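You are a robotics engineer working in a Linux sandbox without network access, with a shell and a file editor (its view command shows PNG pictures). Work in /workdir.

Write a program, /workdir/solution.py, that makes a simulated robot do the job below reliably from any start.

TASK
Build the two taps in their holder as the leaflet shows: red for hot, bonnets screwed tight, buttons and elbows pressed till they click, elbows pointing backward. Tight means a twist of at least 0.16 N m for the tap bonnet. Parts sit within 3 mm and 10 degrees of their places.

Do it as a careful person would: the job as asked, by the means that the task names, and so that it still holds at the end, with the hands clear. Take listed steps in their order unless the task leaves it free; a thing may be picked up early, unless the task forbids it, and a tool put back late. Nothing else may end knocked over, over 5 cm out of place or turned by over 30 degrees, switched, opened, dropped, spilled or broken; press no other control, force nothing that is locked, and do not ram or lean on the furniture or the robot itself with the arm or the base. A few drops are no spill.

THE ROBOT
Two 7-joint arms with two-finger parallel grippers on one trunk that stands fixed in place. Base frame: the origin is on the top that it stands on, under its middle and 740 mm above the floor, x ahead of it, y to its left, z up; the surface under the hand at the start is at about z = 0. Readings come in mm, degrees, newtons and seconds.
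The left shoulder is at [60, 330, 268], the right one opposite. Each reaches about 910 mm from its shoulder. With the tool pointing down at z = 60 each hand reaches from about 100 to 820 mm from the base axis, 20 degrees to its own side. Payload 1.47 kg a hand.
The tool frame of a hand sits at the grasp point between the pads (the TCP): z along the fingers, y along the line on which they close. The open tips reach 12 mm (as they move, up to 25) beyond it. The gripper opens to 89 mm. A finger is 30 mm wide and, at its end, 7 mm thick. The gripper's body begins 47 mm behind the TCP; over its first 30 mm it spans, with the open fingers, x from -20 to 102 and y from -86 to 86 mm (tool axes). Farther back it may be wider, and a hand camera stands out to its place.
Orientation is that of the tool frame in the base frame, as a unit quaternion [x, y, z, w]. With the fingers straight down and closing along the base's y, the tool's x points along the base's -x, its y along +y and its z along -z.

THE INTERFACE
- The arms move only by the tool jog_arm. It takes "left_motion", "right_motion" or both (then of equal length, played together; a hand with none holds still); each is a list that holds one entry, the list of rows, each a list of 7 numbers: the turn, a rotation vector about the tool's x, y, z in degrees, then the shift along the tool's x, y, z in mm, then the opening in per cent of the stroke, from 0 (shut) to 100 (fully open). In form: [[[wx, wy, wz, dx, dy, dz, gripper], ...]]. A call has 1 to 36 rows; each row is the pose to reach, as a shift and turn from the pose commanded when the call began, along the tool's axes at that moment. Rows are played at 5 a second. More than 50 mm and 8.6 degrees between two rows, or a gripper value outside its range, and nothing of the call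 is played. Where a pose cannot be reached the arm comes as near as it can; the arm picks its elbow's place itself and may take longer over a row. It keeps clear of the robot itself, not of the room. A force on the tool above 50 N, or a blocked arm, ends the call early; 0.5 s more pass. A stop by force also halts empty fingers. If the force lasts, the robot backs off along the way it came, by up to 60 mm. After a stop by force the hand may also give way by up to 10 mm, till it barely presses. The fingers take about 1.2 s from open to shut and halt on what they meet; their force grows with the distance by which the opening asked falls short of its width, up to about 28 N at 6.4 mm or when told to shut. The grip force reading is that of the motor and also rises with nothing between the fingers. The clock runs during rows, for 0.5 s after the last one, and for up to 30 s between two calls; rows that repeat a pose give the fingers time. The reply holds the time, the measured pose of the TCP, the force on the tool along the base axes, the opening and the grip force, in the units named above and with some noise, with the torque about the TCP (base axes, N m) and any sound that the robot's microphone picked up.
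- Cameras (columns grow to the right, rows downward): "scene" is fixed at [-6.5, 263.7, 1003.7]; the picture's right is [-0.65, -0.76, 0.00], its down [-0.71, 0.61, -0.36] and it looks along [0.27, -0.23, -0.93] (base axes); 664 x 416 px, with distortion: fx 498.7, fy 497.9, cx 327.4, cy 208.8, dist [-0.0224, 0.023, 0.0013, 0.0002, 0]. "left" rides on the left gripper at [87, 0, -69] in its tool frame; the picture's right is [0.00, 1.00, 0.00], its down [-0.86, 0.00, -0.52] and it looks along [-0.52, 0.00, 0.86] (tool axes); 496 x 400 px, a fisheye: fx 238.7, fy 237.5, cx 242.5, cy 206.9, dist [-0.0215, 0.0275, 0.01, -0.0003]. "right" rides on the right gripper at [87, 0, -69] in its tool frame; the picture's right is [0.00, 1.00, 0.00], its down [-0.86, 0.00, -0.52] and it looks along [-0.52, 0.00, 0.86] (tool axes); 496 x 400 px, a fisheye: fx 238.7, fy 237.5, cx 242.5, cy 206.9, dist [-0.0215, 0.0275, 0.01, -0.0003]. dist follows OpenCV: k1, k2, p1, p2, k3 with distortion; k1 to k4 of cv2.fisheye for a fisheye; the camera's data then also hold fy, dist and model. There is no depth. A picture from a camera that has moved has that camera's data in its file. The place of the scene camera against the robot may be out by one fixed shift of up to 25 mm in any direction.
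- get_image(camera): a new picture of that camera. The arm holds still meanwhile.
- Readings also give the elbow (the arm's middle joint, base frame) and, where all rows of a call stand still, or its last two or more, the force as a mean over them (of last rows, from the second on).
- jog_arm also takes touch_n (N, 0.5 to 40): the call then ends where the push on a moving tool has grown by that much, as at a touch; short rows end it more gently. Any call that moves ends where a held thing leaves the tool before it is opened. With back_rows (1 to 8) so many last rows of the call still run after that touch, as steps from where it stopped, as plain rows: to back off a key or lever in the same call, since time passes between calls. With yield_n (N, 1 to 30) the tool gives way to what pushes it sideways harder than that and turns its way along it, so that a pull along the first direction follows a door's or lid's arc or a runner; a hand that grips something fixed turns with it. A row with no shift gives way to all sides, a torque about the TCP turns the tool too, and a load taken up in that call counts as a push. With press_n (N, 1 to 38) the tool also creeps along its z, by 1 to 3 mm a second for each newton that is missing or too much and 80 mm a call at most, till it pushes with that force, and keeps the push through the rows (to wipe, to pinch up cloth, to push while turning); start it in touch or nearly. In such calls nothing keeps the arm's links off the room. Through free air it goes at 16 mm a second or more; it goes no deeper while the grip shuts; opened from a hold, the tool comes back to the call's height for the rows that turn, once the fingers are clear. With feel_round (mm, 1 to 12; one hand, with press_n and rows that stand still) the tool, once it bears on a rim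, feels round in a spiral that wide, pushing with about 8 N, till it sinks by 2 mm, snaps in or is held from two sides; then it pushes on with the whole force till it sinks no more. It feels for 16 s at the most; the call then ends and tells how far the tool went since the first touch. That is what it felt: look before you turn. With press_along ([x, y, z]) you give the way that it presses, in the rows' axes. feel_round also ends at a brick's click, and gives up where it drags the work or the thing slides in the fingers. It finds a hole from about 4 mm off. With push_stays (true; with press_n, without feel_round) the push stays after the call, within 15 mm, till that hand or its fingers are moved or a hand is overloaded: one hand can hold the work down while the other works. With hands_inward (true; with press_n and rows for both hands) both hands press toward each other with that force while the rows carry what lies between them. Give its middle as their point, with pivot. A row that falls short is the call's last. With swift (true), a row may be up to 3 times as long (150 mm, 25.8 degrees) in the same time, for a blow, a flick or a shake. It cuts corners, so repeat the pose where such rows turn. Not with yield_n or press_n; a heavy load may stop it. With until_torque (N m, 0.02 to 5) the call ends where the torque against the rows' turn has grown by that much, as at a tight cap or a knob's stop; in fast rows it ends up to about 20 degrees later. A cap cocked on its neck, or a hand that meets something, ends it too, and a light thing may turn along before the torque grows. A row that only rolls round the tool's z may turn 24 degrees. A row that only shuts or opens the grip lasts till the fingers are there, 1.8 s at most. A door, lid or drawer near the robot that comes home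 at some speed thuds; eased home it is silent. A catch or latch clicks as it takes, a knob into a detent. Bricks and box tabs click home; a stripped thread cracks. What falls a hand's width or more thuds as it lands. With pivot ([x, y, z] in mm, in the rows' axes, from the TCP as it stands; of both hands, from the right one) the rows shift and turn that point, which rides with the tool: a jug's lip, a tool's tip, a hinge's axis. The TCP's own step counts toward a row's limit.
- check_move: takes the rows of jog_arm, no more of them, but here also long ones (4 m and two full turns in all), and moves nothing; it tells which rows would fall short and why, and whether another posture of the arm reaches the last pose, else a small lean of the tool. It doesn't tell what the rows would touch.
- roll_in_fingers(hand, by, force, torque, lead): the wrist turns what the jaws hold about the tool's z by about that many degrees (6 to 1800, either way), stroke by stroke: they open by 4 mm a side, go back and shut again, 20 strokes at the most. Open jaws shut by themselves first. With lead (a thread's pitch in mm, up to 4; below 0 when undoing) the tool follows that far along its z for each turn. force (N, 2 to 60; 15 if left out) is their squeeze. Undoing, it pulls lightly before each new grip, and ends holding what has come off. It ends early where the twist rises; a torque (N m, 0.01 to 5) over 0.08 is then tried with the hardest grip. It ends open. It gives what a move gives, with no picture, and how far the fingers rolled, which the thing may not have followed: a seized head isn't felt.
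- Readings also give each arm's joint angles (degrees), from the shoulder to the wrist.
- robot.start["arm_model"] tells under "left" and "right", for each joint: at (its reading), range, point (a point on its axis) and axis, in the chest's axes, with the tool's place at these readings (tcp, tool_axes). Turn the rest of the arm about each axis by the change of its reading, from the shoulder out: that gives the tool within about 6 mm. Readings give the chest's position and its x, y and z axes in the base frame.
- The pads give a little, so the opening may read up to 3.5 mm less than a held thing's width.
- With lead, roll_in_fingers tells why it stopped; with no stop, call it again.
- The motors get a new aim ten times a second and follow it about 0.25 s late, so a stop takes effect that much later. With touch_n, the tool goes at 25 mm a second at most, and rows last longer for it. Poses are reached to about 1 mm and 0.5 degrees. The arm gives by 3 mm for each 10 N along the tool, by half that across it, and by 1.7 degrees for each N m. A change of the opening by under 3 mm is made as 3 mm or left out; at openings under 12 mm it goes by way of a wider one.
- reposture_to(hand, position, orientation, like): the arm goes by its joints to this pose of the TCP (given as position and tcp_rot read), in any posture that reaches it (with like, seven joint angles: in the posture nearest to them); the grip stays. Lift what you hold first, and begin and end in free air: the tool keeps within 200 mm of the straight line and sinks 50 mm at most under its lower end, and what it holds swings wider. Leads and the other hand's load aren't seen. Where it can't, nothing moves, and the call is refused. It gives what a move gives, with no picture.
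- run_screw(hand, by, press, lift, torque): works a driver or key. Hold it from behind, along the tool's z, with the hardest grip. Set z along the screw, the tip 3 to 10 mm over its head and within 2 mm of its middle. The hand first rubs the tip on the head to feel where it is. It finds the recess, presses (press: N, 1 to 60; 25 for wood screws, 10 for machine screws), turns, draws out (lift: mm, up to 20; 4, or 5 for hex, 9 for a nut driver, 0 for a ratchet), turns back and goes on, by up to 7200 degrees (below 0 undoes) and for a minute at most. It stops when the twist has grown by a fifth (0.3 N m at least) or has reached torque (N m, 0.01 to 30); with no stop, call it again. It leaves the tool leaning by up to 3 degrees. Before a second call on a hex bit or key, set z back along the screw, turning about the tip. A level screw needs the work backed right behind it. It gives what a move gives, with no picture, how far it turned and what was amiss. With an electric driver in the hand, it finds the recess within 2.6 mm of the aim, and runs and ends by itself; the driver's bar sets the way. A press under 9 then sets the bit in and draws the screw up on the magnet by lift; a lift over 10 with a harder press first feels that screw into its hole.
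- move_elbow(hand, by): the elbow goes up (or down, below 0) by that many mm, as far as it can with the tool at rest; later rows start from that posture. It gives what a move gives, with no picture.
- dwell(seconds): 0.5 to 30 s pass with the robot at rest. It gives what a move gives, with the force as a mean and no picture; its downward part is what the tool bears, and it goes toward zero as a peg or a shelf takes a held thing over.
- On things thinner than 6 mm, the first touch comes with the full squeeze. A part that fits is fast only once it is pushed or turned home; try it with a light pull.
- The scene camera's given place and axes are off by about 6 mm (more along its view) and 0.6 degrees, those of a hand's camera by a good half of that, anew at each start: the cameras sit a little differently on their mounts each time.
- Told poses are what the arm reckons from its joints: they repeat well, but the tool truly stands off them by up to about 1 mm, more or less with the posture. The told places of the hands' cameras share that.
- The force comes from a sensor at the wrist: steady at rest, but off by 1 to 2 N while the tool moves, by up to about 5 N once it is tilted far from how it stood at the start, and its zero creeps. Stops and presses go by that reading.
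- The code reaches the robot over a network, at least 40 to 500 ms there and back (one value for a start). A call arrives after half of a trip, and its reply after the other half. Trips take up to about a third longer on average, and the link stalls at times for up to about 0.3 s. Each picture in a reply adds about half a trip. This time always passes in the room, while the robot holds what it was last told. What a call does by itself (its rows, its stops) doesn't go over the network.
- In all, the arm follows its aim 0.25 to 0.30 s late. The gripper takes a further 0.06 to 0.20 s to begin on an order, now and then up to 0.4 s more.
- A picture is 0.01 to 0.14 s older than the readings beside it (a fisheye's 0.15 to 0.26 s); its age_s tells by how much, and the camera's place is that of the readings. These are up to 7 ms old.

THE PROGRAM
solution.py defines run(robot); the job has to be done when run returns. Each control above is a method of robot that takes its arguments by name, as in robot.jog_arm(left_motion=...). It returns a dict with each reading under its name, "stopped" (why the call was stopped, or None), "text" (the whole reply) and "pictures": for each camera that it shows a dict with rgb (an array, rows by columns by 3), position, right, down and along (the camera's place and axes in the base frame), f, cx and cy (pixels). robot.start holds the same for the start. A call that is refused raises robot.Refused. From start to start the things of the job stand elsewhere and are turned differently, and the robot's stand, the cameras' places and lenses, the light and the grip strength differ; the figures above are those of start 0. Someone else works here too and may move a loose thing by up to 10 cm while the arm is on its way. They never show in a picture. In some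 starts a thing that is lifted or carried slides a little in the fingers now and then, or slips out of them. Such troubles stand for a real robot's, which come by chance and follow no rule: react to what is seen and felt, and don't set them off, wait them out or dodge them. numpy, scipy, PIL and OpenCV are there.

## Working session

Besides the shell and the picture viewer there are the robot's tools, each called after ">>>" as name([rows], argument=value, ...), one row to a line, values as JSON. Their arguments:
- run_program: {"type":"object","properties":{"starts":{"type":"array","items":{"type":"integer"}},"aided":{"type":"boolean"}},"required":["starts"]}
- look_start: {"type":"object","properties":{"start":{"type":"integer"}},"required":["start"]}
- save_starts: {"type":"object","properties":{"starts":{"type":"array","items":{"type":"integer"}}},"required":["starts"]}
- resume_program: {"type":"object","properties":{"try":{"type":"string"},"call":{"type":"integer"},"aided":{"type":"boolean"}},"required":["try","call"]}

Start 0 reads:
t: 0.0
left_position: [409.9, 214.6, 306.8]
left_tcp_rot: [0.0, 1.0, 0.0, 0.001]
left_contact_force: [0.0, 0.0, 0.0]
left_wrist_torque: [0.0, 0.0, 0.0]
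left_grip_width: 88.8
left_grasp_force: 0.1
left_joint angles: [80.2, -35.8, -47.0, 124.0, -25.7, 82.8, -137.5]
left_elbow: [74.1, 477.1, 527.0]
right_position: [380.0, -92.2, 348.8]
right_tcp_rot: [-0.002, 1.0, 0.001, -0.001]
right_contact_force: [0.0, 0.0, 0.0]
right_wrist_torque: [0.0, 0.0, 0.0]
right_grip_width: 88.8
right_grasp_force: 0.1
right_joint angles: [47.8, -15.6, -9.5, 113.0, -2.5, 82.4, -141.3]
right_elbow: [47.1, -357.1, 563.9]
chest position: [0.1, -0.1, 268.2]
chest axes: [[1.0, 0.0, 0.0], [0.0, 1.0, 0.0], [0.0, 0.0, 1.0]]
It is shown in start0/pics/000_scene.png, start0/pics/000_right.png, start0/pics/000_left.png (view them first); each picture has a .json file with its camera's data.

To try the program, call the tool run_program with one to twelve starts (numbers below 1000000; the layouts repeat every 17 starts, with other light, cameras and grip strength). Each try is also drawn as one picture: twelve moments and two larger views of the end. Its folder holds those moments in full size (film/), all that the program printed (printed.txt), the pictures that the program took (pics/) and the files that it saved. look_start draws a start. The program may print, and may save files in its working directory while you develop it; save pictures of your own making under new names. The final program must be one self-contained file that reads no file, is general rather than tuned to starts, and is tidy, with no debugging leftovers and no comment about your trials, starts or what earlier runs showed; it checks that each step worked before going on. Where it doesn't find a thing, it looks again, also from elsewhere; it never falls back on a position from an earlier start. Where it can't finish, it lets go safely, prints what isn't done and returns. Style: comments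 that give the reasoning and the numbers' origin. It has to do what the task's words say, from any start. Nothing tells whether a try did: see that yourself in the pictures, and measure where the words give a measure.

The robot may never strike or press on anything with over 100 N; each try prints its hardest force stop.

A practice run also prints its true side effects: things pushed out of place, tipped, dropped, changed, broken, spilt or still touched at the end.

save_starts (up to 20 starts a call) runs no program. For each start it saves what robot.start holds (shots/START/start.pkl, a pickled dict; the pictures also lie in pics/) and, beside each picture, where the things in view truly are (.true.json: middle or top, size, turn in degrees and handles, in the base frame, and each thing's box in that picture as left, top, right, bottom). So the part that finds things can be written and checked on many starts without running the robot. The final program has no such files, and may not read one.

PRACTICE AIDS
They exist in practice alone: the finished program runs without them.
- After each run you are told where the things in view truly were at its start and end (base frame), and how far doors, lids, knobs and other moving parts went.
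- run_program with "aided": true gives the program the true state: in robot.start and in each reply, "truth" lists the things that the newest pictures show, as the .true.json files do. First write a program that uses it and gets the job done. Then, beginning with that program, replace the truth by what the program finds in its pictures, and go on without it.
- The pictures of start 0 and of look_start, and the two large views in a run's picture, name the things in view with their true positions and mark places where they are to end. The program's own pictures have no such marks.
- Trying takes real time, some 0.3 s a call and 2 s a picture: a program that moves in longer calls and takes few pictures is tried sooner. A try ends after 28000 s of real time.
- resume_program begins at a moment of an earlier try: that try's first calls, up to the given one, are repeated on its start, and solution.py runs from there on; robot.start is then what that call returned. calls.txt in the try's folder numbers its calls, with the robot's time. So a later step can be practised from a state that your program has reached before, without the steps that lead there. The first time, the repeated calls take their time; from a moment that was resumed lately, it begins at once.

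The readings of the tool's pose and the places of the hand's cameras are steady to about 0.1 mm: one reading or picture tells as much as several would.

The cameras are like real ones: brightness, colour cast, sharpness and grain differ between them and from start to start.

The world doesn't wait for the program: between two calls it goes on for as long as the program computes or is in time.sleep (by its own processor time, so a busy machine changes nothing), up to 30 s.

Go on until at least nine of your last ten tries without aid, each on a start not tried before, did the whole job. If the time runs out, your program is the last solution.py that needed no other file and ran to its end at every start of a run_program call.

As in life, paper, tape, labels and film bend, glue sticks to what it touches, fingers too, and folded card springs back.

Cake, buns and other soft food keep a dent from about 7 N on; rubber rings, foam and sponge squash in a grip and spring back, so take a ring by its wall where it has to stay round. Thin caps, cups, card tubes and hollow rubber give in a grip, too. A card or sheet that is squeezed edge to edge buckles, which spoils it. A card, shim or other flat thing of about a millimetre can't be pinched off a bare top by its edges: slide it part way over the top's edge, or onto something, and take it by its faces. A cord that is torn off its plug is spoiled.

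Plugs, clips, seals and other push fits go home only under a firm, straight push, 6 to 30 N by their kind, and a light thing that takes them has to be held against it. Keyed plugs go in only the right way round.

```bash
cd /workdir; ls -laR . | head -50; cat start0/pics/*.json; nproc; python3 -V
```

```text
.:
total 16
drwxr-xr-x  4 agent agent 4096 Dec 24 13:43 .
drwxr-xr-x 22 root  root  4096 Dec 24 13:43 ..
drwxr-xr-x  2 agent agent 4096 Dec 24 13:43 pics
drwxr-xr-x  3 agent agent 4096 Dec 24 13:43 start0

./pics:
total 8
drwxr-xr-x 2 agent agent 4096 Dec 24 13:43 .
drwxr-xr-x 4 agent agent 4096 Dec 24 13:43 ..

./start0:
total 12
drwxr-xr-x 3 agent agent 4096 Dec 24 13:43 .
drwxr-xr-x 4 agent agent 4096 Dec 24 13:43 ..
drwxr-xr-x 2 agent agent 4096 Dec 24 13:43 pics

./start0/pics:
total 920
drwxr-xr-x 2 agent agent   4096 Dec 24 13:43 .
drwxr-xr-x 3 agent agent   4096 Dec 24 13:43 ..
-rw-r--r-- 1 agent agent    267 Jan  1  1970 000_left.json
-rw-r--r-- 1 agent agent 281947 Jan  1  1970 000_left.png
-rw-r--r-- 1 agent agent    267 Jan  1  1970 000_right.json
-rw-r--r-- 1 agent agent 288870 Jan  1  1970 000_right.png
-rw-r--r-- 1 agent agent    272 Jan  1  1970 000_scene.json
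-rw-r--r-- 1 agent agent 345441 Jan  1  1970 000_scene.png
{"position": [322.2, 214.3, 376.1], "right": [0.0001, 1.0, 0.0004], "down": [0.8547, -0.0003, 0.5191], "along": [0.5191, 0.0003, -0.8547], "f": 238.7, "cx": 242.5, "cy": 206.9, "fy": 237.5, "dist": [-0.0215, 0.0275, 0.01, -0.0003], "model": "fisheye", "age_s": 0.177}{"position": [293.3, -92.8, 418.1], "right": [-0.0037, 1.0, 0.0008], "down": [0.8571, 0.0027, 0.5152], "along": [0.5152, 0.0026, -0.8571], "f": 238.7, "cx": 242.5, "cy": 206.9, "fy": 237.5, "dist": [-0.0215, 0.0275, 0.01, -0.0003], "model": "fisheye", "age_s": 0.252}{"position": [-6.5, 263.7, 1003.7], "right": [-0.6529, -0.7574, 0.0], "down": [-0.7073, 0.6097, -0.3577], "along": [0.271, -0.2336, -0.9338], "f": 498.7, "cx": 327.4, "cy": 208.8, "fy": 497.9, "dist": [-0.0224, 0.023, 0.0013, 0.0002, 0], "model": "radial", "age_s": 0.023}2
Python 3.13.15
```

View /workdir/start0/pics/000_scene.png

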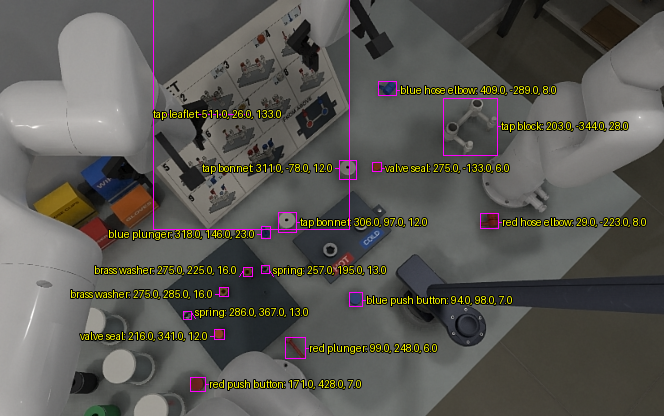

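View /workdir/start0/pics/000_right.png

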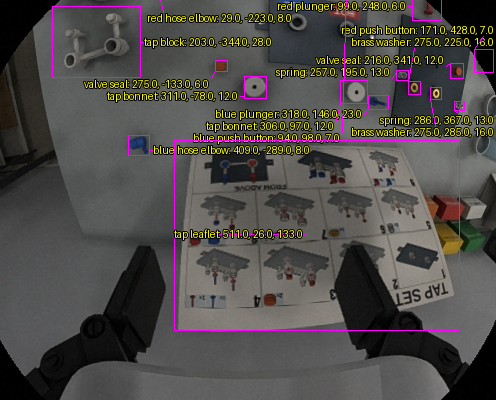

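View /workdir/start0/pics/000_left.png

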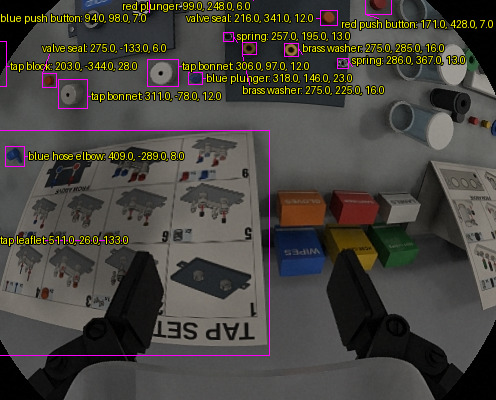

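>>> save_starts(starts=[0,1,2,3,4,5,6,7,8,9,10,11,12,13,14,15,16])

```text
shots/0: start.pkl, pics/000_scene.true.json, pics/000_right.true.json, pics/000_left.true.json
shots/1: start.pkl, pics/000_scene.true.json, pics/000_right.true.json, pics/000_left.true.json
shots/2: start.pkl, pics/000_scene.true.json, pics/000_right.true.json, pics/000_left.true.json
shots/3: start.pkl, pics/000_scene.true.json, pics/000_right.true.json, pics/000_left.true.json
shots/4: start.pkl, pics/000_scene.true.json, pics/000_right.true.json, pics/000_left.true.json
shots/5: start.pkl, pics/000_scene.true.json, pics/000_right.true.json, pics/000_left.true.json
shots/6: start.pkl, pics/000_scene.true.json, pics/000_right.true.json, pics/000_left.true.json
shots/7: start.pkl, pics/000_scene.true.json, pics/000_right.true.json, pics/000_left.true.json
shots/8: start.pkl, pics/000_scene.true.json, pics/000_right.true.json, pics/000_left.true.json
shots/9: start.pkl, pics/000_scene.true.json, pics/000_right.true.json, pics/000_left.true.json
shots/10: start.pkl, pics/000_scene.true.json, pics/000_right.true.json, pics/000_left.true.json
shots/11: start.pkl, pics/000_scene.true.json, pics/000_right.true.json, pics/000_left.true.json
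shots/12: start.pkl, pics/000_scene.true.json, pics/000_right.true.json, pics/000_left.true.json
shots/13: start.pkl, pics/000_scene.true.json, pics/000_right.true.json, pics/000_left.true.json
shots/14: start.pkl, pics/000_scene.true.json, pics/000_right.true.json, pics/000_left.true.json
shots/15: start.pkl, pics/000_scene.true.json, pics/000_right.true.json, pics/000_left.true.json
shots/16: start.pkl, pics/000_scene.true.json, pics/000_right.true.json, pics/000_left.true.json
```

>>> look_start(start=1)

```text
t: 0.0
left_position: [432.0, 166.6, 243.9]
left_tcp_rot: [-0.001, 1.0, -0.001, 0.0]
left_contact_force: [0.0, 0.0, 0.0]
left_wrist_torque: [0.0, 0.0, 0.0]
left_grip_width: 88.8
left_grasp_force: 0.1
left_joint angles: [38.8, -13.1, -14.0, 127.7, -3.4, 65.0, -153.4]
left_elbow: [55.0, 350.0, 565.0]
right_position: [421.0, -192.5, 275.6]
right_tcp_rot: [0.0, 1.0, 0.0, 0.0]
right_contact_force: [0.0, 0.0, 0.0]
right_wrist_torque: [0.0, 0.0, 0.0]
right_grip_width: 88.8
right_grasp_force: 0.1
right_joint angles: [80.8, -29.7, -49.6, 126.0, -23.0, 75.4, -138.8]
right_elbow: [81.1, -450.1, 539.0]
chest position: [0.0, -0.1, 268.0]
chest axes: [[1.0, 0.0004, 0.0], [-0.0004, 1.0, 0.0], [0.0, 0.0, 1.0]]
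pictures: runs/002_start1/pics/000_scene.png, runs/002_start1/pics/000_right.png, runs/002_start1/pics/000_left.png
```

```bash
cd /workdir; ls -R shots/0 runs; cat shots/0/pics/000_scene.true.json; python3 -c "
import pickle
d=pickle.load(open('shots/0/start.pkl','rb'))
for k,v in d.items():
    if k=='pictures':
        for c,p in v.items(): print(c,{a:(b if a!='rgb' else b.shape) for a,b in p.items()})
    else: print(repr(k),v)
"; pip list 2>/dev/null; free -g; which gcc g++ cc
```

```text
runs:
002_start1

runs/002_start1:
pics

runs/002_start1/pics:
000_left.json
000_left.png
000_right.json
000_right.png
000_scene.json
000_scene.png

shots/0:
pics
start.pkl

shots/0/pics:
000_left.json
000_left.png
000_left.true.json
000_right.json
000_right.png
000_right.true.json
000_scene.json
000_scene.png
000_scene.true.json
{"time_s": 0.0, "things": [{"name": "tap block", "centre": [203.0, -344.0, 28.0], "size": [113.0, 74.0, 56.0], "yaw": 94.0, "tilt": 0, "foot_top_z": [0.0, 56.0], "box": [443, 98, 497, 155]}, {"name": "valve seal", "centre": [216.0, 341.0, 12.0], "size": [18.0, 18.0, 12.0], "yaw": 96.0, "tilt": 0, "foot_top_z": [6.0, 18.0], "box": [214, 329, 224, 339]}, {"name": "red plunger", "centre": [99.0, 248.0, 6.0], "size": [17.0, 17.0, 46.0], "yaw": -95.0, "tilt": 98, "foot_top_z": [-9.0, 21.0], "box": [285, 337, 305, 358]}, {"name": "spring", "centre": [286.0, 367.0, 13.0], "size": [13.0, 13.0, 14.0], "yaw": 94.0, "tilt": 0, "foot_top_z": [6.0, 20.0], "box": [183, 311, 191, 319]}, {"name": "brass washer", "centre": [275.0, 285.0, 16.0], "size": [18.0, 18.0, 5.0], "yaw": -90.0, "tilt": 0, "foot_top_z": [13.0, 18.0], "box": [219, 287, 228, 296]}, {"name": "valve seal", "centre": [275.0, -133.0, 6.0], "size": [18.0, 18.0, 12.0], "yaw": 34.0, "tilt": 0, "foot_top_z":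 [0.0, 12.0], "box": [372, 162, 381, 171]}, {"name": "blue plunger", "centre": [318.0, 146.0, 23.0], "size": [17.0, 17.0, 46.0], "yaw": 180.0, "tilt": 0, "foot_top_z": [0.0, 46.0], "box": [261, 226, 270, 238]}, {"name": "spring", "centre": [257.0, 195.0, 13.0], "size": [13.0, 13.0, 14.0], "yaw": 178.0, "tilt": 0, "foot_top_z": [6.0, 20.0], "box": [261, 265, 269, 273]}, {"name": "brass washer", "centre": [275.0, 225.0, 16.0], "size": [18.0, 18.0, 5.0], "yaw": -90.0, "tilt": 0, "foot_top_z": [13.0, 18.0], "box": [243, 267, 252, 276]}, {"name": "tap bonnet", "centre": [311.0, -78.0, 12.0], "size": [35.0, 35.0, 24.0], "yaw": -127.0, "tilt": 0, "foot_top_z": [0.0, 24.0], "box": [339, 160, 356, 179]}, {"name": "red push button", "centre": [171.0, 428.0, 7.0], "size": [24.0, 24.0, 14.0], "yaw": -128.0, "tilt": 0, "foot_top_z": [0.0, 14.0], "box": [190, 377, 205, 391]}, {"name": "red hose elbow", "centre": [29.0, -223.0, 8.0], "size": [21.0, 37.0, 27.0], "yaw": 50.0, "tilt": 90, "foot_top_z": [-6.0, 23.0], "box": [480, 213, 498, 228]}, {"name": "tap bonnet", "centre": [306.0, 97.0, 12.0], "size": [35.0, 35.0, 24.0], "yaw": -52.0, "tilt": 0, "foot_top_z": [0.0, 24.0], "box": [278, 212, 296, 232]}, {"name": "blue push button", "centre": [94.0, 98.0, 7.0], "size": [24.0, 24.0, 14.0], "yaw": -105.0, "tilt": 0, "foot_top_z": [0.0, 14.0], "box": [349, 292, 362, 306]}, {"name": "blue hose elbow", "centre": [409.0, -289.0, 8.0], "size": [21.0, 37.0, 27.0], "yaw": 11.0, "tilt": 90, "foot_top_z": [-6.0, 23.0], "box": [378, 81, 396, 95]}, {"name": "tap leaflet", "centre": [511.0, 26.0, 133.0], "size": [420.0, 193.0, 265.0], "yaw": -87.0, "tilt": 0, "foot_top_z": [0.0, 265.0], "box": [153, -2, 349, 229]}]}'stopped' None
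'text' t: 0.0
left_position: [409.9, 214.6, 306.8]
left_tcp_rot: [0.0, 1.0, 0.0, 0.001]
left_contact_force: [0.0, 0.0, 0.0]
left_wrist_torque: [0.0, 0.0, 0.0]
left_grip_width: 88.8
left_grasp_force: 0.1
left_joint angles: [80.2, -35.8, -47.0, 124.0, -25.7, 82.8, -137.5]
left_elbow: [74.1, 477.1, 527.0]
right_position: [380.0, -92.2, 348.8]
right_tcp_rot: [-0.002, 1.0, 0.001, -0.001]
right_contact_force: [0.0, 0.0, 0.0]
right_wrist_torque: [0.0, 0.0, 0.0]
right_grip_width: 88.8
right_grasp_force: 0.1
right_joint angles: [47.8, -15.6, -9.5, 113.0, -2.5, 82.4, -141.3]
right_elbow: [47.1, -357.1, 563.9]
chest position: [0.1, -0.1, 268.2]
chest axes: [[1.0, 0.0, 0.0], [0.0, 1.0, 0.0], [0.0, 0.0, 1.0]]
't' 0.0
'left_position' [409.9, 214.6, 306.8]
'left_tcp_rot' [0.0, 1.0, 0.0, 0.001]
'left_contact_force' [0.0, 0.0, 0.0]
'left_wrist_torque' [0.0, 0.0, 0.0]
'left_grip_width' 88.8
'left_grasp_force' 0.1
'left_joint angles' [80.2, -35.8, -47.0, 124.0, -25.7, 82.8, -137.5]
'left_elbow' [74.1, 477.1, 527.0]
'right_position' [380.0, -92.2, 348.8]
'right_tcp_rot' [-0.002, 1.0, 0.001, -0.001]
'right_contact_force' [0.0, 0.0, 0.0]
'right_wrist_torque' [0.0, 0.0, 0.0]
'right_grip_width' 88.8
'right_grasp_force' 0.1
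'right_joint angles' [47.8, -15.6, -9.5, 113.0, -2.5, 82.4, -141.3]
'right_elbow' [47.1, -357.1, 563.9]
'chest position' [0.1, -0.1, 268.2]
'chest axes' [[1.0, 0.0, 0.0], [0.0, 1.0, 0.0], [0.0, 0.0, 1.0]]
scene {'position': array([  -6.5,  263.7, 1003.7]), 'right': array([-0.6529, -0.7574,  0.    ]), 'down': array([-0.7073,  0.6097, -0.3577]), 'along': array([ 0.271 , -0.2336, -0.9338]), 'f': 498.7, 'cx': 327.4, 'cy': 208.8, 'fy': 497.9, 'dist': array([-0.0224,  0.023 ,  0.0013,  0.0002,  0.    ]), 'model': 'radial', 'age_s': 0.023, 'rgb': (416, 664, 3)}
right {'position': array([293.3, -92.8, 418.1]), 'right': array([-3.7e-03,  1.0e+00,  8.0e-04]), 'down': array([0.8571, 0.0027, 0.5152]), 'along': array([ 0.5152,  0.0026, -0.8571]), 'f': 238.7, 'cx': 242.5, 'cy': 206.9, 'fy': 237.5, 'dist': array([-0.0215,  0.0275,  0.01  , -0.0003]), 'model': 'fisheye', 'age_s': 0.252, 'rgb': (400, 496, 3)}
left {'position': array([322.2, 214.3, 376.1]), 'right': array([1.e-04, 1.e+00, 4.e-04]), 'down': array([ 8.547e-01, -3.000e-04,  5.191e-01]), 'along': array([ 5.191e-01,  3.000e-04, -8.547e-01]), 'f': 238.7, 'cx': 242.5, 'cy': 206.9, 'fy': 237.5, 'dist': array([-0.0215,  0.0275,  0.01  , -0.0003]), 'model': 'fisheye', 'age_s': 0.177, 'rgb': (400, 496, 3)}
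'arm_model' {'left': {'at': [80.18, -35.8, -47.04, 124.03, -25.67, 82.82, -137.47], 'range': [[-175.0, 175.0], [-116.0, 118.0], [-175.0, 175.0], [-3.0, 181.0], [-175.0, 175.0], [-95.0, 178.0], [-175.0, 175.0]], 'point': [[60.0, 330.0, 0.0], [60.0, 330.0, 0.0], [30.8, 498.9, 237.7], [73.6, 476.8, 258.6], [353.1, 266.0, 285.7], [353.1, 266.0, 285.7], [409.4, 214.7, 188.8]], 'axis': [[0.0, 0.0, -1.0], [0.9853, 0.1706, 0.0], [0.0998, -0.5763, -0.8111], [0.5701, 0.7012, -0.4281], [-0.7317, 0.6704, 0.1236], [0.6757, 0.7372, 0.0021], [-0.0025, -0.0005, 1.0]], 'slides': [False, False, False, False, False, False, False], 'tcp': [409.8, 214.8, 39.0], 'tool_axes': [[-1.0, -0.0003, -0.0025], [-0.0003, 1.0, 0.0005], [0.0025, 0.0005, -1.0]]}, 'right': {'at': [47.77, -15.56, -9.53, 112.97, -2.46, 82.44, -141.31], 'range': [[-175.0, 175.0], [-116.0, 118.0], [-175.0, 175.0], [-3.0, 181.0], [-175.0, 175.0], [-95.0, 178.0], [-175.0, 175.0]], 'point': [[60.0, -330.0, 0.0], [60.0, -330.0, 0.0], [7.2, -388.2, 282.3], [47.1, -357.1, 296.2], [321.4, -140.1, 327.6], [321.4, -140.1, 327.6], [380.4, -92.3, 230.5]], 'axis': [[0.0, 0.0, 1.0], [-0.7404, 0.6721, 0.0], [-0.1803, -0.1987, 0.9633], [-0.623, 0.781, 0.0444], [0.7712, 0.6227, -0.1323], [-0.628, 0.7782, 0.0019], [-0.0019, 0.001, -1.0]], 'slides': [False, False, False, False, False, False, False], 'tcp': [380.1, -92.1, 80.8], 'tool_axes': [[-1.0, -0.0038, 0.0018], [-0.0038, 1.0, 0.001], [-0.0019, 0.001, -1.0]]}}
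               total        used        free      shared  buff/cache   available
Mem:               3           0           3           0           0           3
Swap:              0           0           0which: no gcc in (/usr/local/sbin:/usr/local/bin:/usr/sbin:/usr/bin:/sbin:/bin)
which: no g++ in (/usr/local/sbin:/usr/local/bin:/usr/sbin:/usr/bin:/sbin:/bin)
which: no cc in (/usr/local/sbin:/usr/local/bin:/usr/sbin:/usr/bin:/sbin:/bin)
```

View /workdir/runs/002_start1/pics/000_scene.png

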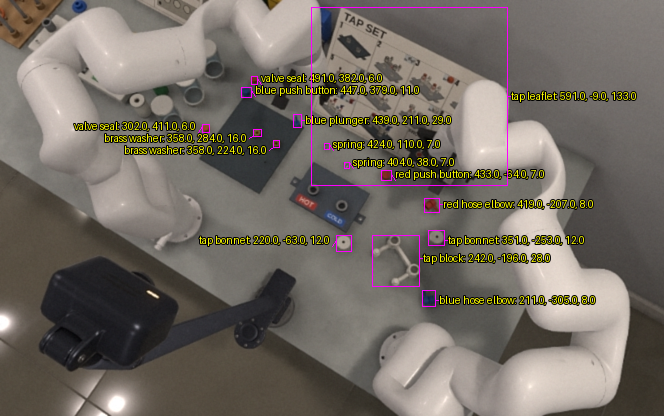

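```bash
cd /workdir; cat > tab.py <<'E'
import json,pickle,glob,sys
import numpy as np
for s in range(17):
    th={}
    for c in ['scene','left','right']:
        for t in json.load(open(f'shots/{s}/pics/000_{c}.true.json'))['things']:
            th.setdefault((t['name'],tuple(t['centre'])),t)
    d=pickle.load(open(f'shots/{s}/start.pkl','rb'))
    print('== start',s,'scene cam',d['pictures']['scene']['position'],d['pictures']['scene']['f'],d['pictures']['scene']['rgb'].shape,'hand f',d['pictures']['left']['f'],d['pictures']['left']['rgb'].shape,d['pictures']['left']['model'],'chest',d['chest position'], 'sh',d['arm_model']['left']['point'][0])
    for k in sorted(th):
        t=th[k]; print('  %-18s'%t['name'],[int(x) for x in t['centre']],'yaw',t['yaw'],'tilt',t['tilt'], {a:b for a,b in t.items() if a not in('name','centre','size','yaw','tilt','box','foot_top_z')} or '')
E
python3 tab.py; python3 -c "
import cv2,scipy,numpy,PIL;print(cv2.__version__,scipy.__version__,numpy.__version__,PIL.__version__)"; ls /usr/local/lib/python3.13/site-packages
```

```text
== start 0 scene cam [  -6.5  263.7 1003.7] 498.7 (416, 664, 3) hand f 238.7 (400, 496, 3) fisheye chest [0.1, -0.1, 268.2] sh [60.0, 330.0, 0.0]
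  blue hose elbow    [409, -289, 8] yaw 11.0 tilt 90 
  blue plunger       [318, 146, 23] yaw 180.0 tilt 0 
  blue push button   [94, 98, 7] yaw -105.0 tilt 0 
  brass washer       [275, 225, 16] yaw -90.0 tilt 0 
  brass washer       [275, 285, 16] yaw -90.0 tilt 0 
  red hose elbow     [29, -223, 8] yaw 50.0 tilt 90 
  red plunger        [99, 248, 6] yaw -95.0 tilt 98 
  red push button    [171, 428, 7] yaw -128.0 tilt 0 
  spring             [257, 195, 13] yaw 178.0 tilt 0 
  spring             [286, 367, 13] yaw 94.0 tilt 0 
  tap block          [203, -344, 28] yaw 94.0 tilt 0 
  tap bonnet         [306, 97, 12] yaw -52.0 tilt 0 
  tap bonnet         [311, -78, 12] yaw -127.0 tilt 0 
  tap leaflet        [511, 26, 133] yaw -87.0 tilt 0 
  valve seal         [216, 341, 12] yaw 96.0 tilt 0 
  valve seal         [275, -133, 6] yaw 34.0 tilt 0 
== start 1 scene cam [ -75.  -190.1 1321.4] 539.3 (416, 664, 3) hand f 238.7 (400, 496, 3) fisheye chest [0.0, -0.1, 268.0] sh [60.0, 330.0, 0.0]
  blue hose elbow    [211, -305, 8] yaw 41.0 tilt 90 
  blue plunger       [439, 211, 29] yaw -27.0 tilt 0 
  blue push button   [447, 379, 11] yaw 120.0 tilt 23 
  brass washer       [358, 224, 16] yaw -90.0 tilt 0 
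  brass washer       [358, 284, 16] yaw -90.0 tilt 0 
  red hose elbow     [419, -207, 8] yaw -111.0 tilt 90 
  red plunger        [556, 248, 23] yaw 177.0 tilt 0 
  red push button    [433, -64, 7] yaw 37.0 tilt 0 
  spring             [404, 38, 7] yaw -146.0 tilt 0 
  spring             [424, 110, 7] yaw 156.0 tilt 0 
  tap block          [242, -196, 28] yaw 63.0 tilt 0 
  tap bonnet         [220, -63, 12] yaw -132.0 tilt 0 
  tap bonnet         [351, -253, 12] yaw 124.0 tilt 0 
  tap leaflet        [591, -9, 133] yaw -90.0 tilt 0 
  valve seal         [302, 411, 6] yaw -68.0 tilt 0 
  valve seal         [491, 382, 6] yaw 63.0 tilt 0 
== start 2 scene cam [ -69.5 -152.   985.9] 458.5 (416, 664, 3) hand f 238.7 (400, 496, 3) fisheye chest [0.1, 0.1, 267.9] sh [60.0, 330.0, 0.0]
  blue hose elbow    [413, -14, 8] yaw 44.0 tilt 90 
  blue plunger       [132, 92, 23] yaw -48.0 tilt 0 
  blue push button   [363, 418, 7] yaw 170.0 tilt 0 
  brass washer       [375, 225, 16] yaw -90.0 tilt 0 
  brass washer       [375, 285, 16] yaw -90.0 tilt 0 
  red hose elbow     [316, -160, 8] yaw 163.0 tilt 90 
  red plunger        [89, 232, 23] yaw -114.0 tilt 0 
  red push button    [510, 262, 7] yaw -34.0 tilt 0 
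  spring             [301, 395, 6] yaw 6.0 tilt 90 
  spring             [321, 321, 13] yaw 69.0 tilt 0 
  tap block          [176, -136, 28] yaw 108.0 tilt 0 
  tap bonnet         [246, -324, 12] yaw -154.0 tilt 0 
  tap bonnet         [397, -197, 12] yaw 127.0 tilt 0 
  tap leaflet        [614, -28, 133] yaw -88.0 tilt 0 
  valve seal         [202, 184, 6] yaw -103.0 tilt 0 
  valve seal         [416, 212, 12] yaw -103.0 tilt 0 
== start 3 scene cam [-90.1 -18.  990.1] 539.3 (416, 664, 3) hand f 238.7 (400, 496, 3) fisheye chest [0.0, 0.0, 268.1] sh [60.0, 330.0, 0.0]
  blue hose elbow    [401, -349, 8] yaw -137.0 tilt 90 
  blue plunger       [145, 86, 23] yaw 102.0 tilt 0 
  blue push button   [483, 301, 7] yaw 72.0 tilt 0 
  brass washer       [375, 225, 16] yaw -90.0 tilt 0 
  brass washer       [375, 285, 16] yaw -90.0 tilt 0 
  red hose elbow     [471, -276, 8] yaw -119.0 tilt 90 
  red plunger        [431, 327, 29] yaw -31.0 tilt 0 
  red push button    [369, 179, 10] yaw 44.0 tilt 16 
  spring             [256, 279, 13] yaw -71.0 tilt 0 
  spring             [354, -100, 7] yaw -178.0 tilt 0 
  tap block          [201, -121, 28] yaw 179.0 tilt 0 
  tap bonnet         [363, -170, 12] yaw 49.0 tilt 0 
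  tap bonnet         [536, -218, 12] yaw 5.0 tilt 0 
  tap leaflet        [603, 38, 133] yaw -85.0 tilt 0 
  valve seal         [161, 312, 6] yaw 104.0 tilt 0 
  valve seal         [427, 47, 6] yaw -100.0 tilt 0 
== start 4 scene cam [  18.2  -71.7 1018.8] 397.4 (416, 664, 3) hand f 238.7 (400, 496, 3) fisheye chest [-0.0, 0.1, 268.0] sh [60.0, 330.0, 0.0]
  blue hose elbow    [120, -14, 8] yaw -164.0 tilt 90 
  blue plunger       [403, 170, 23] yaw -147.0 tilt 0 
  blue push button   [226, 268, 13] yaw 29.0 tilt 0 
  brass washer       [310, 324, 16] yaw -84.0 tilt 0 
  brass washer       [317, 265, 16] yaw -84.0 tilt 0 
  red hose elbow     [389, 35, 8] yaw -121.0 tilt 90 
  red plunger        [570, 296, 23] yaw 97.0 tilt 0 
  red push button    [73, 190, 7] yaw -140.0 tilt 0 
  spring             [287, 457, 7] yaw 65.0 tilt 0 
  spring             [491, 295, 7] yaw 32.0 tilt 0 
  tap block          [195, -229, 28] yaw 56.0 tilt 0 
  tap bonnet         [76, 65, 12] yaw 64.0 tilt 0 
  tap bonnet         [283, -23, 12] yaw -29.0 tilt 0 
  tap leaflet        [558, 28, 133] yaw -93.0 tilt 0 
  valve seal         [62, 430, 6] yaw -59.0 tilt 0 
  valve seal         [131, 92, 6] yaw -120.0 tilt 0 
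== start 5 scene cam [-129.   -77.8 1041.6] 539.3 (416, 664, 3) hand f 238.7 (400, 496, 3) fisheye chest [0.1, -0.0, 268.0] sh [60.0, 330.0, 0.0]
  blue hose elbow    [404, -30, 8] yaw 149.0 tilt 90 
  blue plunger       [486, 406, 23] yaw 3.0 tilt 0 
  blue push button   [164, 277, 7] yaw 107.0 tilt 0 
  brass washer       [375, 225, 16] yaw -90.0 tilt 0 
  brass washer       [375, 285, 16] yaw -90.0 tilt 0 
  red hose elbow     [119, -163, 8] yaw 84.0 tilt 90 
  red plunger        [212, 79, 23] yaw 58.0 tilt 0 
  red push button    [288, 173, 7] yaw -68.0 tilt 0 
  spring             [403, 422, 7] yaw -3.0 tilt 0 
  spring             [441, 219, 13] yaw -130.0 tilt 0 
  tap block          [402, -325, 28] yaw 75.0 tilt 0 
  tap bonnet         [150, 37, 12] yaw -44.0 tilt 0 
  tap bonnet         [289, -191, 12] yaw 138.0 tilt 0 
  tap leaflet        [580, 29, 133] yaw -92.0 tilt 0 
  valve seal         [215, 2, 6] yaw 161.0 tilt 0 
  valve seal         [426, 136, 6] yaw -66.0 tilt 0 
== start 6 scene cam [-216.2 -270.3 1391.2] 539.3 (416, 664, 3) hand f 238.7 (400, 496, 3) fisheye chest [0.1, 0.2, 267.9] sh [60.0, 330.0, 0.0]
  blue hose elbow    [362, -181, 8] yaw -69.0 tilt 90 
  blue plunger       [242, 50, 23] yaw -103.0 tilt 0 
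  blue push button   [447, -22, 7] yaw 90.0 tilt 0 
  brass washer       [396, 176, 16] yaw -89.0 tilt 0 
  brass washer       [397, 116, 16] yaw -89.0 tilt 0 
  parts board        [369, 175, 7] yaw -89.0 tilt 0 
  red hose elbow     [462, -226, 8] yaw -92.0 tilt 90 
  red plunger        [492, 304, 23] yaw -44.0 tilt 0 
  red push button    [356, 87, 13] yaw -12.0 tilt 0 
  spring             [122, 134, 7] yaw 103.0 tilt 0 
  tap block          [240, -308, 28] yaw -150.0 tilt 0 
  tap bonnet         [186, -67, 12] yaw 74.0 tilt 0 
  tap bonnet         [289, -484, 12] yaw -31.0 tilt 0 
  tap leaflet        [620, -128, 133] yaw -89.0 tilt 0 
  valve seal         [128, 168, 6] yaw 108.0 tilt 0 
  valve seal         [460, -113, 6] yaw 103.0 tilt 0 
== start 7 scene cam [178.4 893.2 448.3] 518.4 (416, 664, 3) hand f 238.7 (400, 496, 3) fisheye chest [0.0, -0.0, 268.1] sh [60.0, 330.0, 0.0]
  blue hose elbow    [462, -352, 8] yaw 86.0 tilt 90 
  blue plunger       [345, 415, 23] yaw -144.0 tilt 0 
  blue push button   [249, 358, 13] yaw -166.0 tilt 0 
  brass washer       [375, 225, 16] yaw -90.0 tilt 0 
  brass washer       [375, 285, 16] yaw -90.0 tilt 0 
  red hose elbow     [289, -210, 8] yaw -2.0 tilt 90 
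  red plunger        [506, 374, 23] yaw 96.0 tilt 0 
  red push button    [179, 174, 7] yaw 165.0 tilt 0 
  spring             [193, 235, 7] yaw -64.0 tilt 0 
  spring             [220, 102, 7] yaw -17.0 tilt 0 
  tap block          [386, -120, 28] yaw -104.0 tilt 0 
  tap bonnet         [312, -403, 12] yaw 176.0 tilt 0 
  tap bonnet         [577, -318, 12] yaw 111.0 tilt 0 
  tap leaflet        [601, -30, 133] yaw -96.0 tilt 0 
  valve seal         [284, -109, 6] yaw -34.0 tilt 0 
  valve seal         [438, 118, 6] yaw -48.0 tilt 0 
== start 8 scene cam [ -38.9   50.2 1047.6] 494.4 (416, 664, 3) hand f 238.7 (400, 496, 3) fisheye chest [0.0, -0.1, 268.0] sh [60.0, 330.0, 0.0]
  blue hose elbow    [338, -267, 8] yaw -79.0 tilt 90 
  blue plunger       [197, 160, 23] yaw 70.0 tilt 0 
  blue push button   [295, 388, 7] yaw -90.0 tilt 0 
  brass washer       [365, 218, 16] yaw -92.0 tilt 0 
  brass washer       [366, 278, 16] yaw -92.0 tilt 0 
  red hose elbow     [506, -258, 8] yaw 70.0 tilt 90 
  red plunger        [405, 428, 23] yaw -152.0 tilt 0 
  red push button    [467, 95, 7] yaw -20.0 tilt 0 
  spring             [317, 207, 13] yaw 58.0 tilt 0 
  spring             [337, 340, 13] yaw -135.0 tilt 0 
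  tap block          [342, -110, 28] yaw -165.0 tilt 0 
  tap bonnet         [249, -256, 12] yaw 121.0 tilt 0 
  tap bonnet         [428, -238, 12] yaw -103.0 tilt 0 
  tap leaflet        [613, 27, 133] yaw -87.0 tilt 0 
  valve seal         [430, 26, 6] yaw -160.0 tilt 0 
  valve seal         [437, 291, 12] yaw -66.0 tilt 0 
== start 9 scene cam [   2.   130.3 1087.9] 404.4 (416, 664, 3) hand f 238.7 (400, 496, 3) fisheye chest [-0.1, 0.1, 268.0] sh [60.0, 330.0, 0.0]
  blue hose elbow    [225, 87, 8] yaw 31.0 tilt 90 
  blue plunger       [239, 192, 23] yaw 96.0 tilt 0 
  blue push button   [487, 466, 7] yaw 124.0 tilt 0 
  brass washer       [375, 325, 16] yaw -90.0 tilt 0 
  brass washer       [375, 385, 16] yaw -90.0 tilt 0 
  red hose elbow     [385, -10, 8] yaw -75.0 tilt 90 
  red plunger        [210, 273, 23] yaw 88.0 tilt 0 
  red push button    [443, 219, 7] yaw -177.0 tilt 0 
  spring             [73, 189, 7] yaw 158.0 tilt 0 
  spring             [435, 145, 7] yaw -98.0 tilt 0 
  tap block          [193, -71, 28] yaw -7.0 tilt 0 
  tap bonnet         [212, -204, 12] yaw 74.0 tilt 0 
  tap bonnet         [362, -99, 12] yaw -15.0 tilt 0 
  tap leaflet        [595, 98, 133] yaw -88.0 tilt 0 
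  valve seal         [399, 471, 12] yaw -118.0 tilt 0 
  valve seal         [421, 101, 6] yaw 75.0 tilt 0 
== start 10 scene cam [ -72.4  -34.7 1042.4] 527.1 (416, 664, 3) hand f 238.7 (400, 496, 3) fisheye chest [0.0, -0.2, 268.2] sh [60.0, 330.0, 0.0]
  blue hose elbow    [233, -198, 8] yaw -157.0 tilt 90 
  blue plunger       [592, 217, 23] yaw -61.0 tilt 0 
  blue push button   [29, 85, 7] yaw -25.0 tilt 0 
  brass washer       [325, 225, 16] yaw -90.0 tilt 0 
  brass washer       [325, 285, 16] yaw -90.0 tilt 0 
  red hose elbow     [316, -130, 8] yaw -67.0 tilt 90 
  red plunger        [485, 144, 23] yaw -95.0 tilt 0 
  red push button    [92, 425, 7] yaw -30.0 tilt 0 
  spring             [120, 100, 7] yaw -64.0 tilt 0 
  spring             [343, 99, 7] yaw 87.0 tilt 0 
  tap block          [274, -363, 28] yaw -36.0 tilt 0 
  tap bonnet         [113, -19, 12] yaw 26.0 tilt 0 
  tap bonnet         [169, 68, 12] yaw -58.0 tilt 0 
  tap leaflet        [536, -103, 133] yaw -90.0 tilt 0 
  valve seal         [177, 372, 9] yaw -88.0 tilt 90 
  valve seal         [224, 245, 12] yaw -134.0 tilt 0 
== start 11 scene cam [ -84.3  -11.8 1019.6] 539.3 (416, 664, 3) hand f 238.7 (400, 496, 3) fisheye chest [0.1, -0.1, 268.1] sh [60.0, 330.0, 0.0]
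  blue hose elbow    [168, -92, 8] yaw -123.0 tilt 90 
  blue plunger       [545, 271, 23] yaw 48.0 tilt 0 
  blue push button   [227, 247, 13] yaw -64.0 tilt 0 
  brass washer       [319, 241, 16] yaw -96.0 tilt 0 
  brass washer       [325, 301, 16] yaw -96.0 tilt 0 
  red hose elbow     [302, -126, 8] yaw 127.0 tilt 90 
  red plunger        [560, 348, 23] yaw -152.0 tilt 0 
  red push button    [188, 362, 11] yaw 123.0 tilt 24 
  spring             [380, 315, 13] yaw -94.0 tilt 0 
  spring             [408, 84, 7] yaw 102.0 tilt 0 
  tap block          [288, -307, 28] yaw 96.0 tilt 0 
  tap bonnet         [183, 60, 12] yaw 157.0 tilt 0 
  tap bonnet         [430, -48, 12] yaw -11.0 tilt 0 
  tap leaflet        [587, 26, 133] yaw -93.0 tilt 0 
  valve seal         [251, 342, 12] yaw -9.0 tilt 0 
  valve seal         [265, 163, 6] yaw 71.0 tilt 0 
== start 12 scene cam [  88.3 -898.6  429.9] 539.3 (416, 664, 3) hand f 238.7 (400, 496, 3) fisheye chest [0.1, -0.1, 267.8] sh [60.0, 330.0, 0.0]
  blue hose elbow    [411, -84, 8] yaw -159.0 tilt 90 
  blue plunger       [238, 363, 23] yaw -78.0 tilt 0 
  box of gloves      [583, 265, 28] yaw -89.0 tilt 0 
  brass washer       [325, 175, 16] yaw -90.0 tilt 0 
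  brass washer       [325, 235, 16] yaw -90.0 tilt 0 
  red hose elbow     [330, -50, 11] yaw 42.0 tilt 90 
  red plunger        [164, 186, 23] yaw -175.0 tilt 0 
  red push button    [126, 25, 7] yaw -54.0 tilt 0 
  spring             [372, 377, 7] yaw -176.0 tilt 0 
  spring             [374, -125, 7] yaw 74.0 tilt 0 
  tap block          [324, -265, 28] yaw -71.0 tilt 0 
  tap bonnet         [361, 41, 12] yaw 127.0 tilt 0 
  tap bonnet         [454, -405, 12] yaw -129.0 tilt 0 
  tap leaflet        [566, -62, 133] yaw -85.0 tilt 0 
  valve seal         [183, 368, 6] yaw 149.0 tilt 0 
  valve seal         [362, 226, 12] yaw -66.0 tilt 0 
== start 13 scene cam [ -56.2   76.  1052.9] 503.6 (416, 664, 3) hand f 238.7 (400, 496, 3) fisheye chest [-0.0, -0.0, 268.0] sh [60.0, 330.0, 0.0]
  blue hose elbow    [447, -301, 8] yaw 179.0 tilt 90 
  blue plunger       [423, -59, 23] yaw 129.0 tilt 0 
  blue push button   [365, 63, 7] yaw 119.0 tilt 0 
  brass washer       [375, 125, 16] yaw -90.0 tilt 0 
  brass washer       [375, 185, 16] yaw -90.0 tilt 0 
  red hose elbow     [531, -435, 8] yaw 93.0 tilt 90 
  red plunger        [94, 225, 23] yaw -4.0 tilt 0 
  red push button    [199, 205, 7] yaw 101.0 tilt 0 
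  spring             [149, 25, 7] yaw -122.0 tilt 0 
  spring             [303, 134, 13] yaw -153.0 tilt 0 
  tap block          [118, -195, 28] yaw 20.0 tilt 0 
  tap bonnet         [217, -434, 12] yaw 43.0 tilt 0 
  tap bonnet         [413, -181, 12] yaw 78.0 tilt 0 
  tap leaflet        [621, -80, 133] yaw -89.0 tilt 0 
  valve seal         [172, -27, 6] yaw 17.0 tilt 0 
  valve seal         [497, 159, 6] yaw 80.0 tilt 0 
== start 14 scene cam [ -70.  -219.  1016.9] 443.0 (416, 664, 3) hand f 238.7 (400, 496, 3) fisheye chest [-0.1, -0.0, 268.1] sh [60.0, 330.0, 0.0]
  blue hose elbow    [389, -133, 8] yaw 175.0 tilt 90 
  blue plunger       [273, 320, 23] yaw -42.0 tilt 0 
  blue push button   [162, 107, 7] yaw -42.0 tilt 0 
  brass washer       [375, 125, 16] yaw -90.0 tilt 0 
  brass washer       [375, 185, 16] yaw -90.0 tilt 0 
  red hose elbow     [378, -463, 8] yaw 160.0 tilt 90 
  red plunger        [468, -110, 23] yaw 138.0 tilt 0 
  red push button    [337, 75, 7] yaw 111.0 tilt 0 
  spring             [299, -228, 7] yaw 58.0 tilt 0 
  spring             [336, 256, 13] yaw 108.0 tilt 0 
  tap block          [194, -370, 28] yaw 90.0 tilt 0 
  tap bonnet         [154, -51, 12] yaw 131.0 tilt 0 
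  tap bonnet         [173, -249, 12] yaw 28.0 tilt 0 
  tap leaflet        [612, -102, 133] yaw -88.0 tilt 0 
  valve seal         [215, -163, 6] yaw 100.0 tilt 0 
  valve seal         [235, -72, 6] yaw -75.0 tilt 0 
== start 15 scene cam [ -91.6  -83.6 1409.5] 539.3 (416, 664, 3) hand f 238.7 (400, 496, 3) fisheye chest [-0.1, 0.1, 267.9] sh [60.0, 330.0, 0.0]
  blue hose elbow    [410, -311, 8] yaw -130.0 tilt 90 
  blue plunger       [424, -246, 23] yaw -86.0 tilt 0 
  blue push button   [166, 20, 7] yaw 99.0 tilt 0 
  brass washer       [375, -75, 16] yaw -90.0 tilt 0 
  brass washer       [375, -15, 16] yaw -90.0 tilt 0 
  parts board        [348, -15, 7] yaw -90.0 tilt 0 
  red hose elbow     [177, -425, 8] yaw -176.0 tilt 90 
  red plunger        [346, 132, 23] yaw -46.0 tilt 0 
  red push button    [544, 32, 7] yaw 155.0 tilt 0 
  spring             [489, 120, 7] yaw -66.0 tilt 0 
  spring             [561, 75, 7] yaw -45.0 tilt 0 
  tap block          [144, -625, 28] yaw -62.0 tilt 0 
  tap bonnet         [454, -424, 12] yaw 70.0 tilt 0 
  tap bonnet         [462, -580, 12] yaw -13.0 tilt 0 
  tap leaflet        [613, -257, 133] yaw -87.0 tilt 0 
  valve seal         [165, -31, 6] yaw 137.0 tilt 0 
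== start 16 scene cam [ -80.7    1.4 1006. ] 539.3 (416, 664, 3) hand f 238.7 (400, 496, 3) fisheye chest [0.1, -0.1, 268.0] sh [60.0, 330.0, 0.0]
  blue hose elbow    [386, -314, 8] yaw 179.0 tilt 90 
  blue plunger       [184, -32, 23] yaw -109.0 tilt 0 
  blue push button   [514, 327, 7] yaw -45.0 tilt 0 
  brass washer       [375, 125, 16] yaw -90.0 tilt 0 
  brass washer       [375, 185, 16] yaw -90.0 tilt 0 
  parts board        [348, 185, 7] yaw -90.0 tilt 0 
  red hose elbow     [230, -299, 8] yaw 25.0 tilt 90 
  red plunger        [160, 28, 23] yaw 118.0 tilt 0 
  red push button    [462, 70, 7] yaw -148.0 tilt 0 
  spring             [153, 228, 7] yaw -130.0 tilt 0 
  spring             [443, 331, 7] yaw 0.0 tilt 0 
  tap block          [284, -207, 28] yaw -1.0 tilt 0 
  tap bonnet         [423, -118, 12] yaw 66.0 tilt 0 
  tap bonnet         [447, -226, 12] yaw -137.0 tilt 0 
  valve seal         [175, -73, 6] yaw -90.0 tilt 0 
  valve seal         [225, 333, 6] yaw 171.0 tilt 0 
```

```bash
cd /workdir; mkdir -p v; python3 -c "
import cv2,numpy as np
for g in range(3):
    ims=[cv2.resize(cv2.imread(f'shots/{s}/pics/000_scene.png'),(664,416)) if s<17 else np.zeros((416,664,3),np.uint8) for s in range(g*6,g*6+6)]
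    cv2.imwrite(f'v/m{g}.png',np.vstack([np.hstack(ims[i:i+2]) for i in (0,2,4)]))
"
```

```text
(no output)
```

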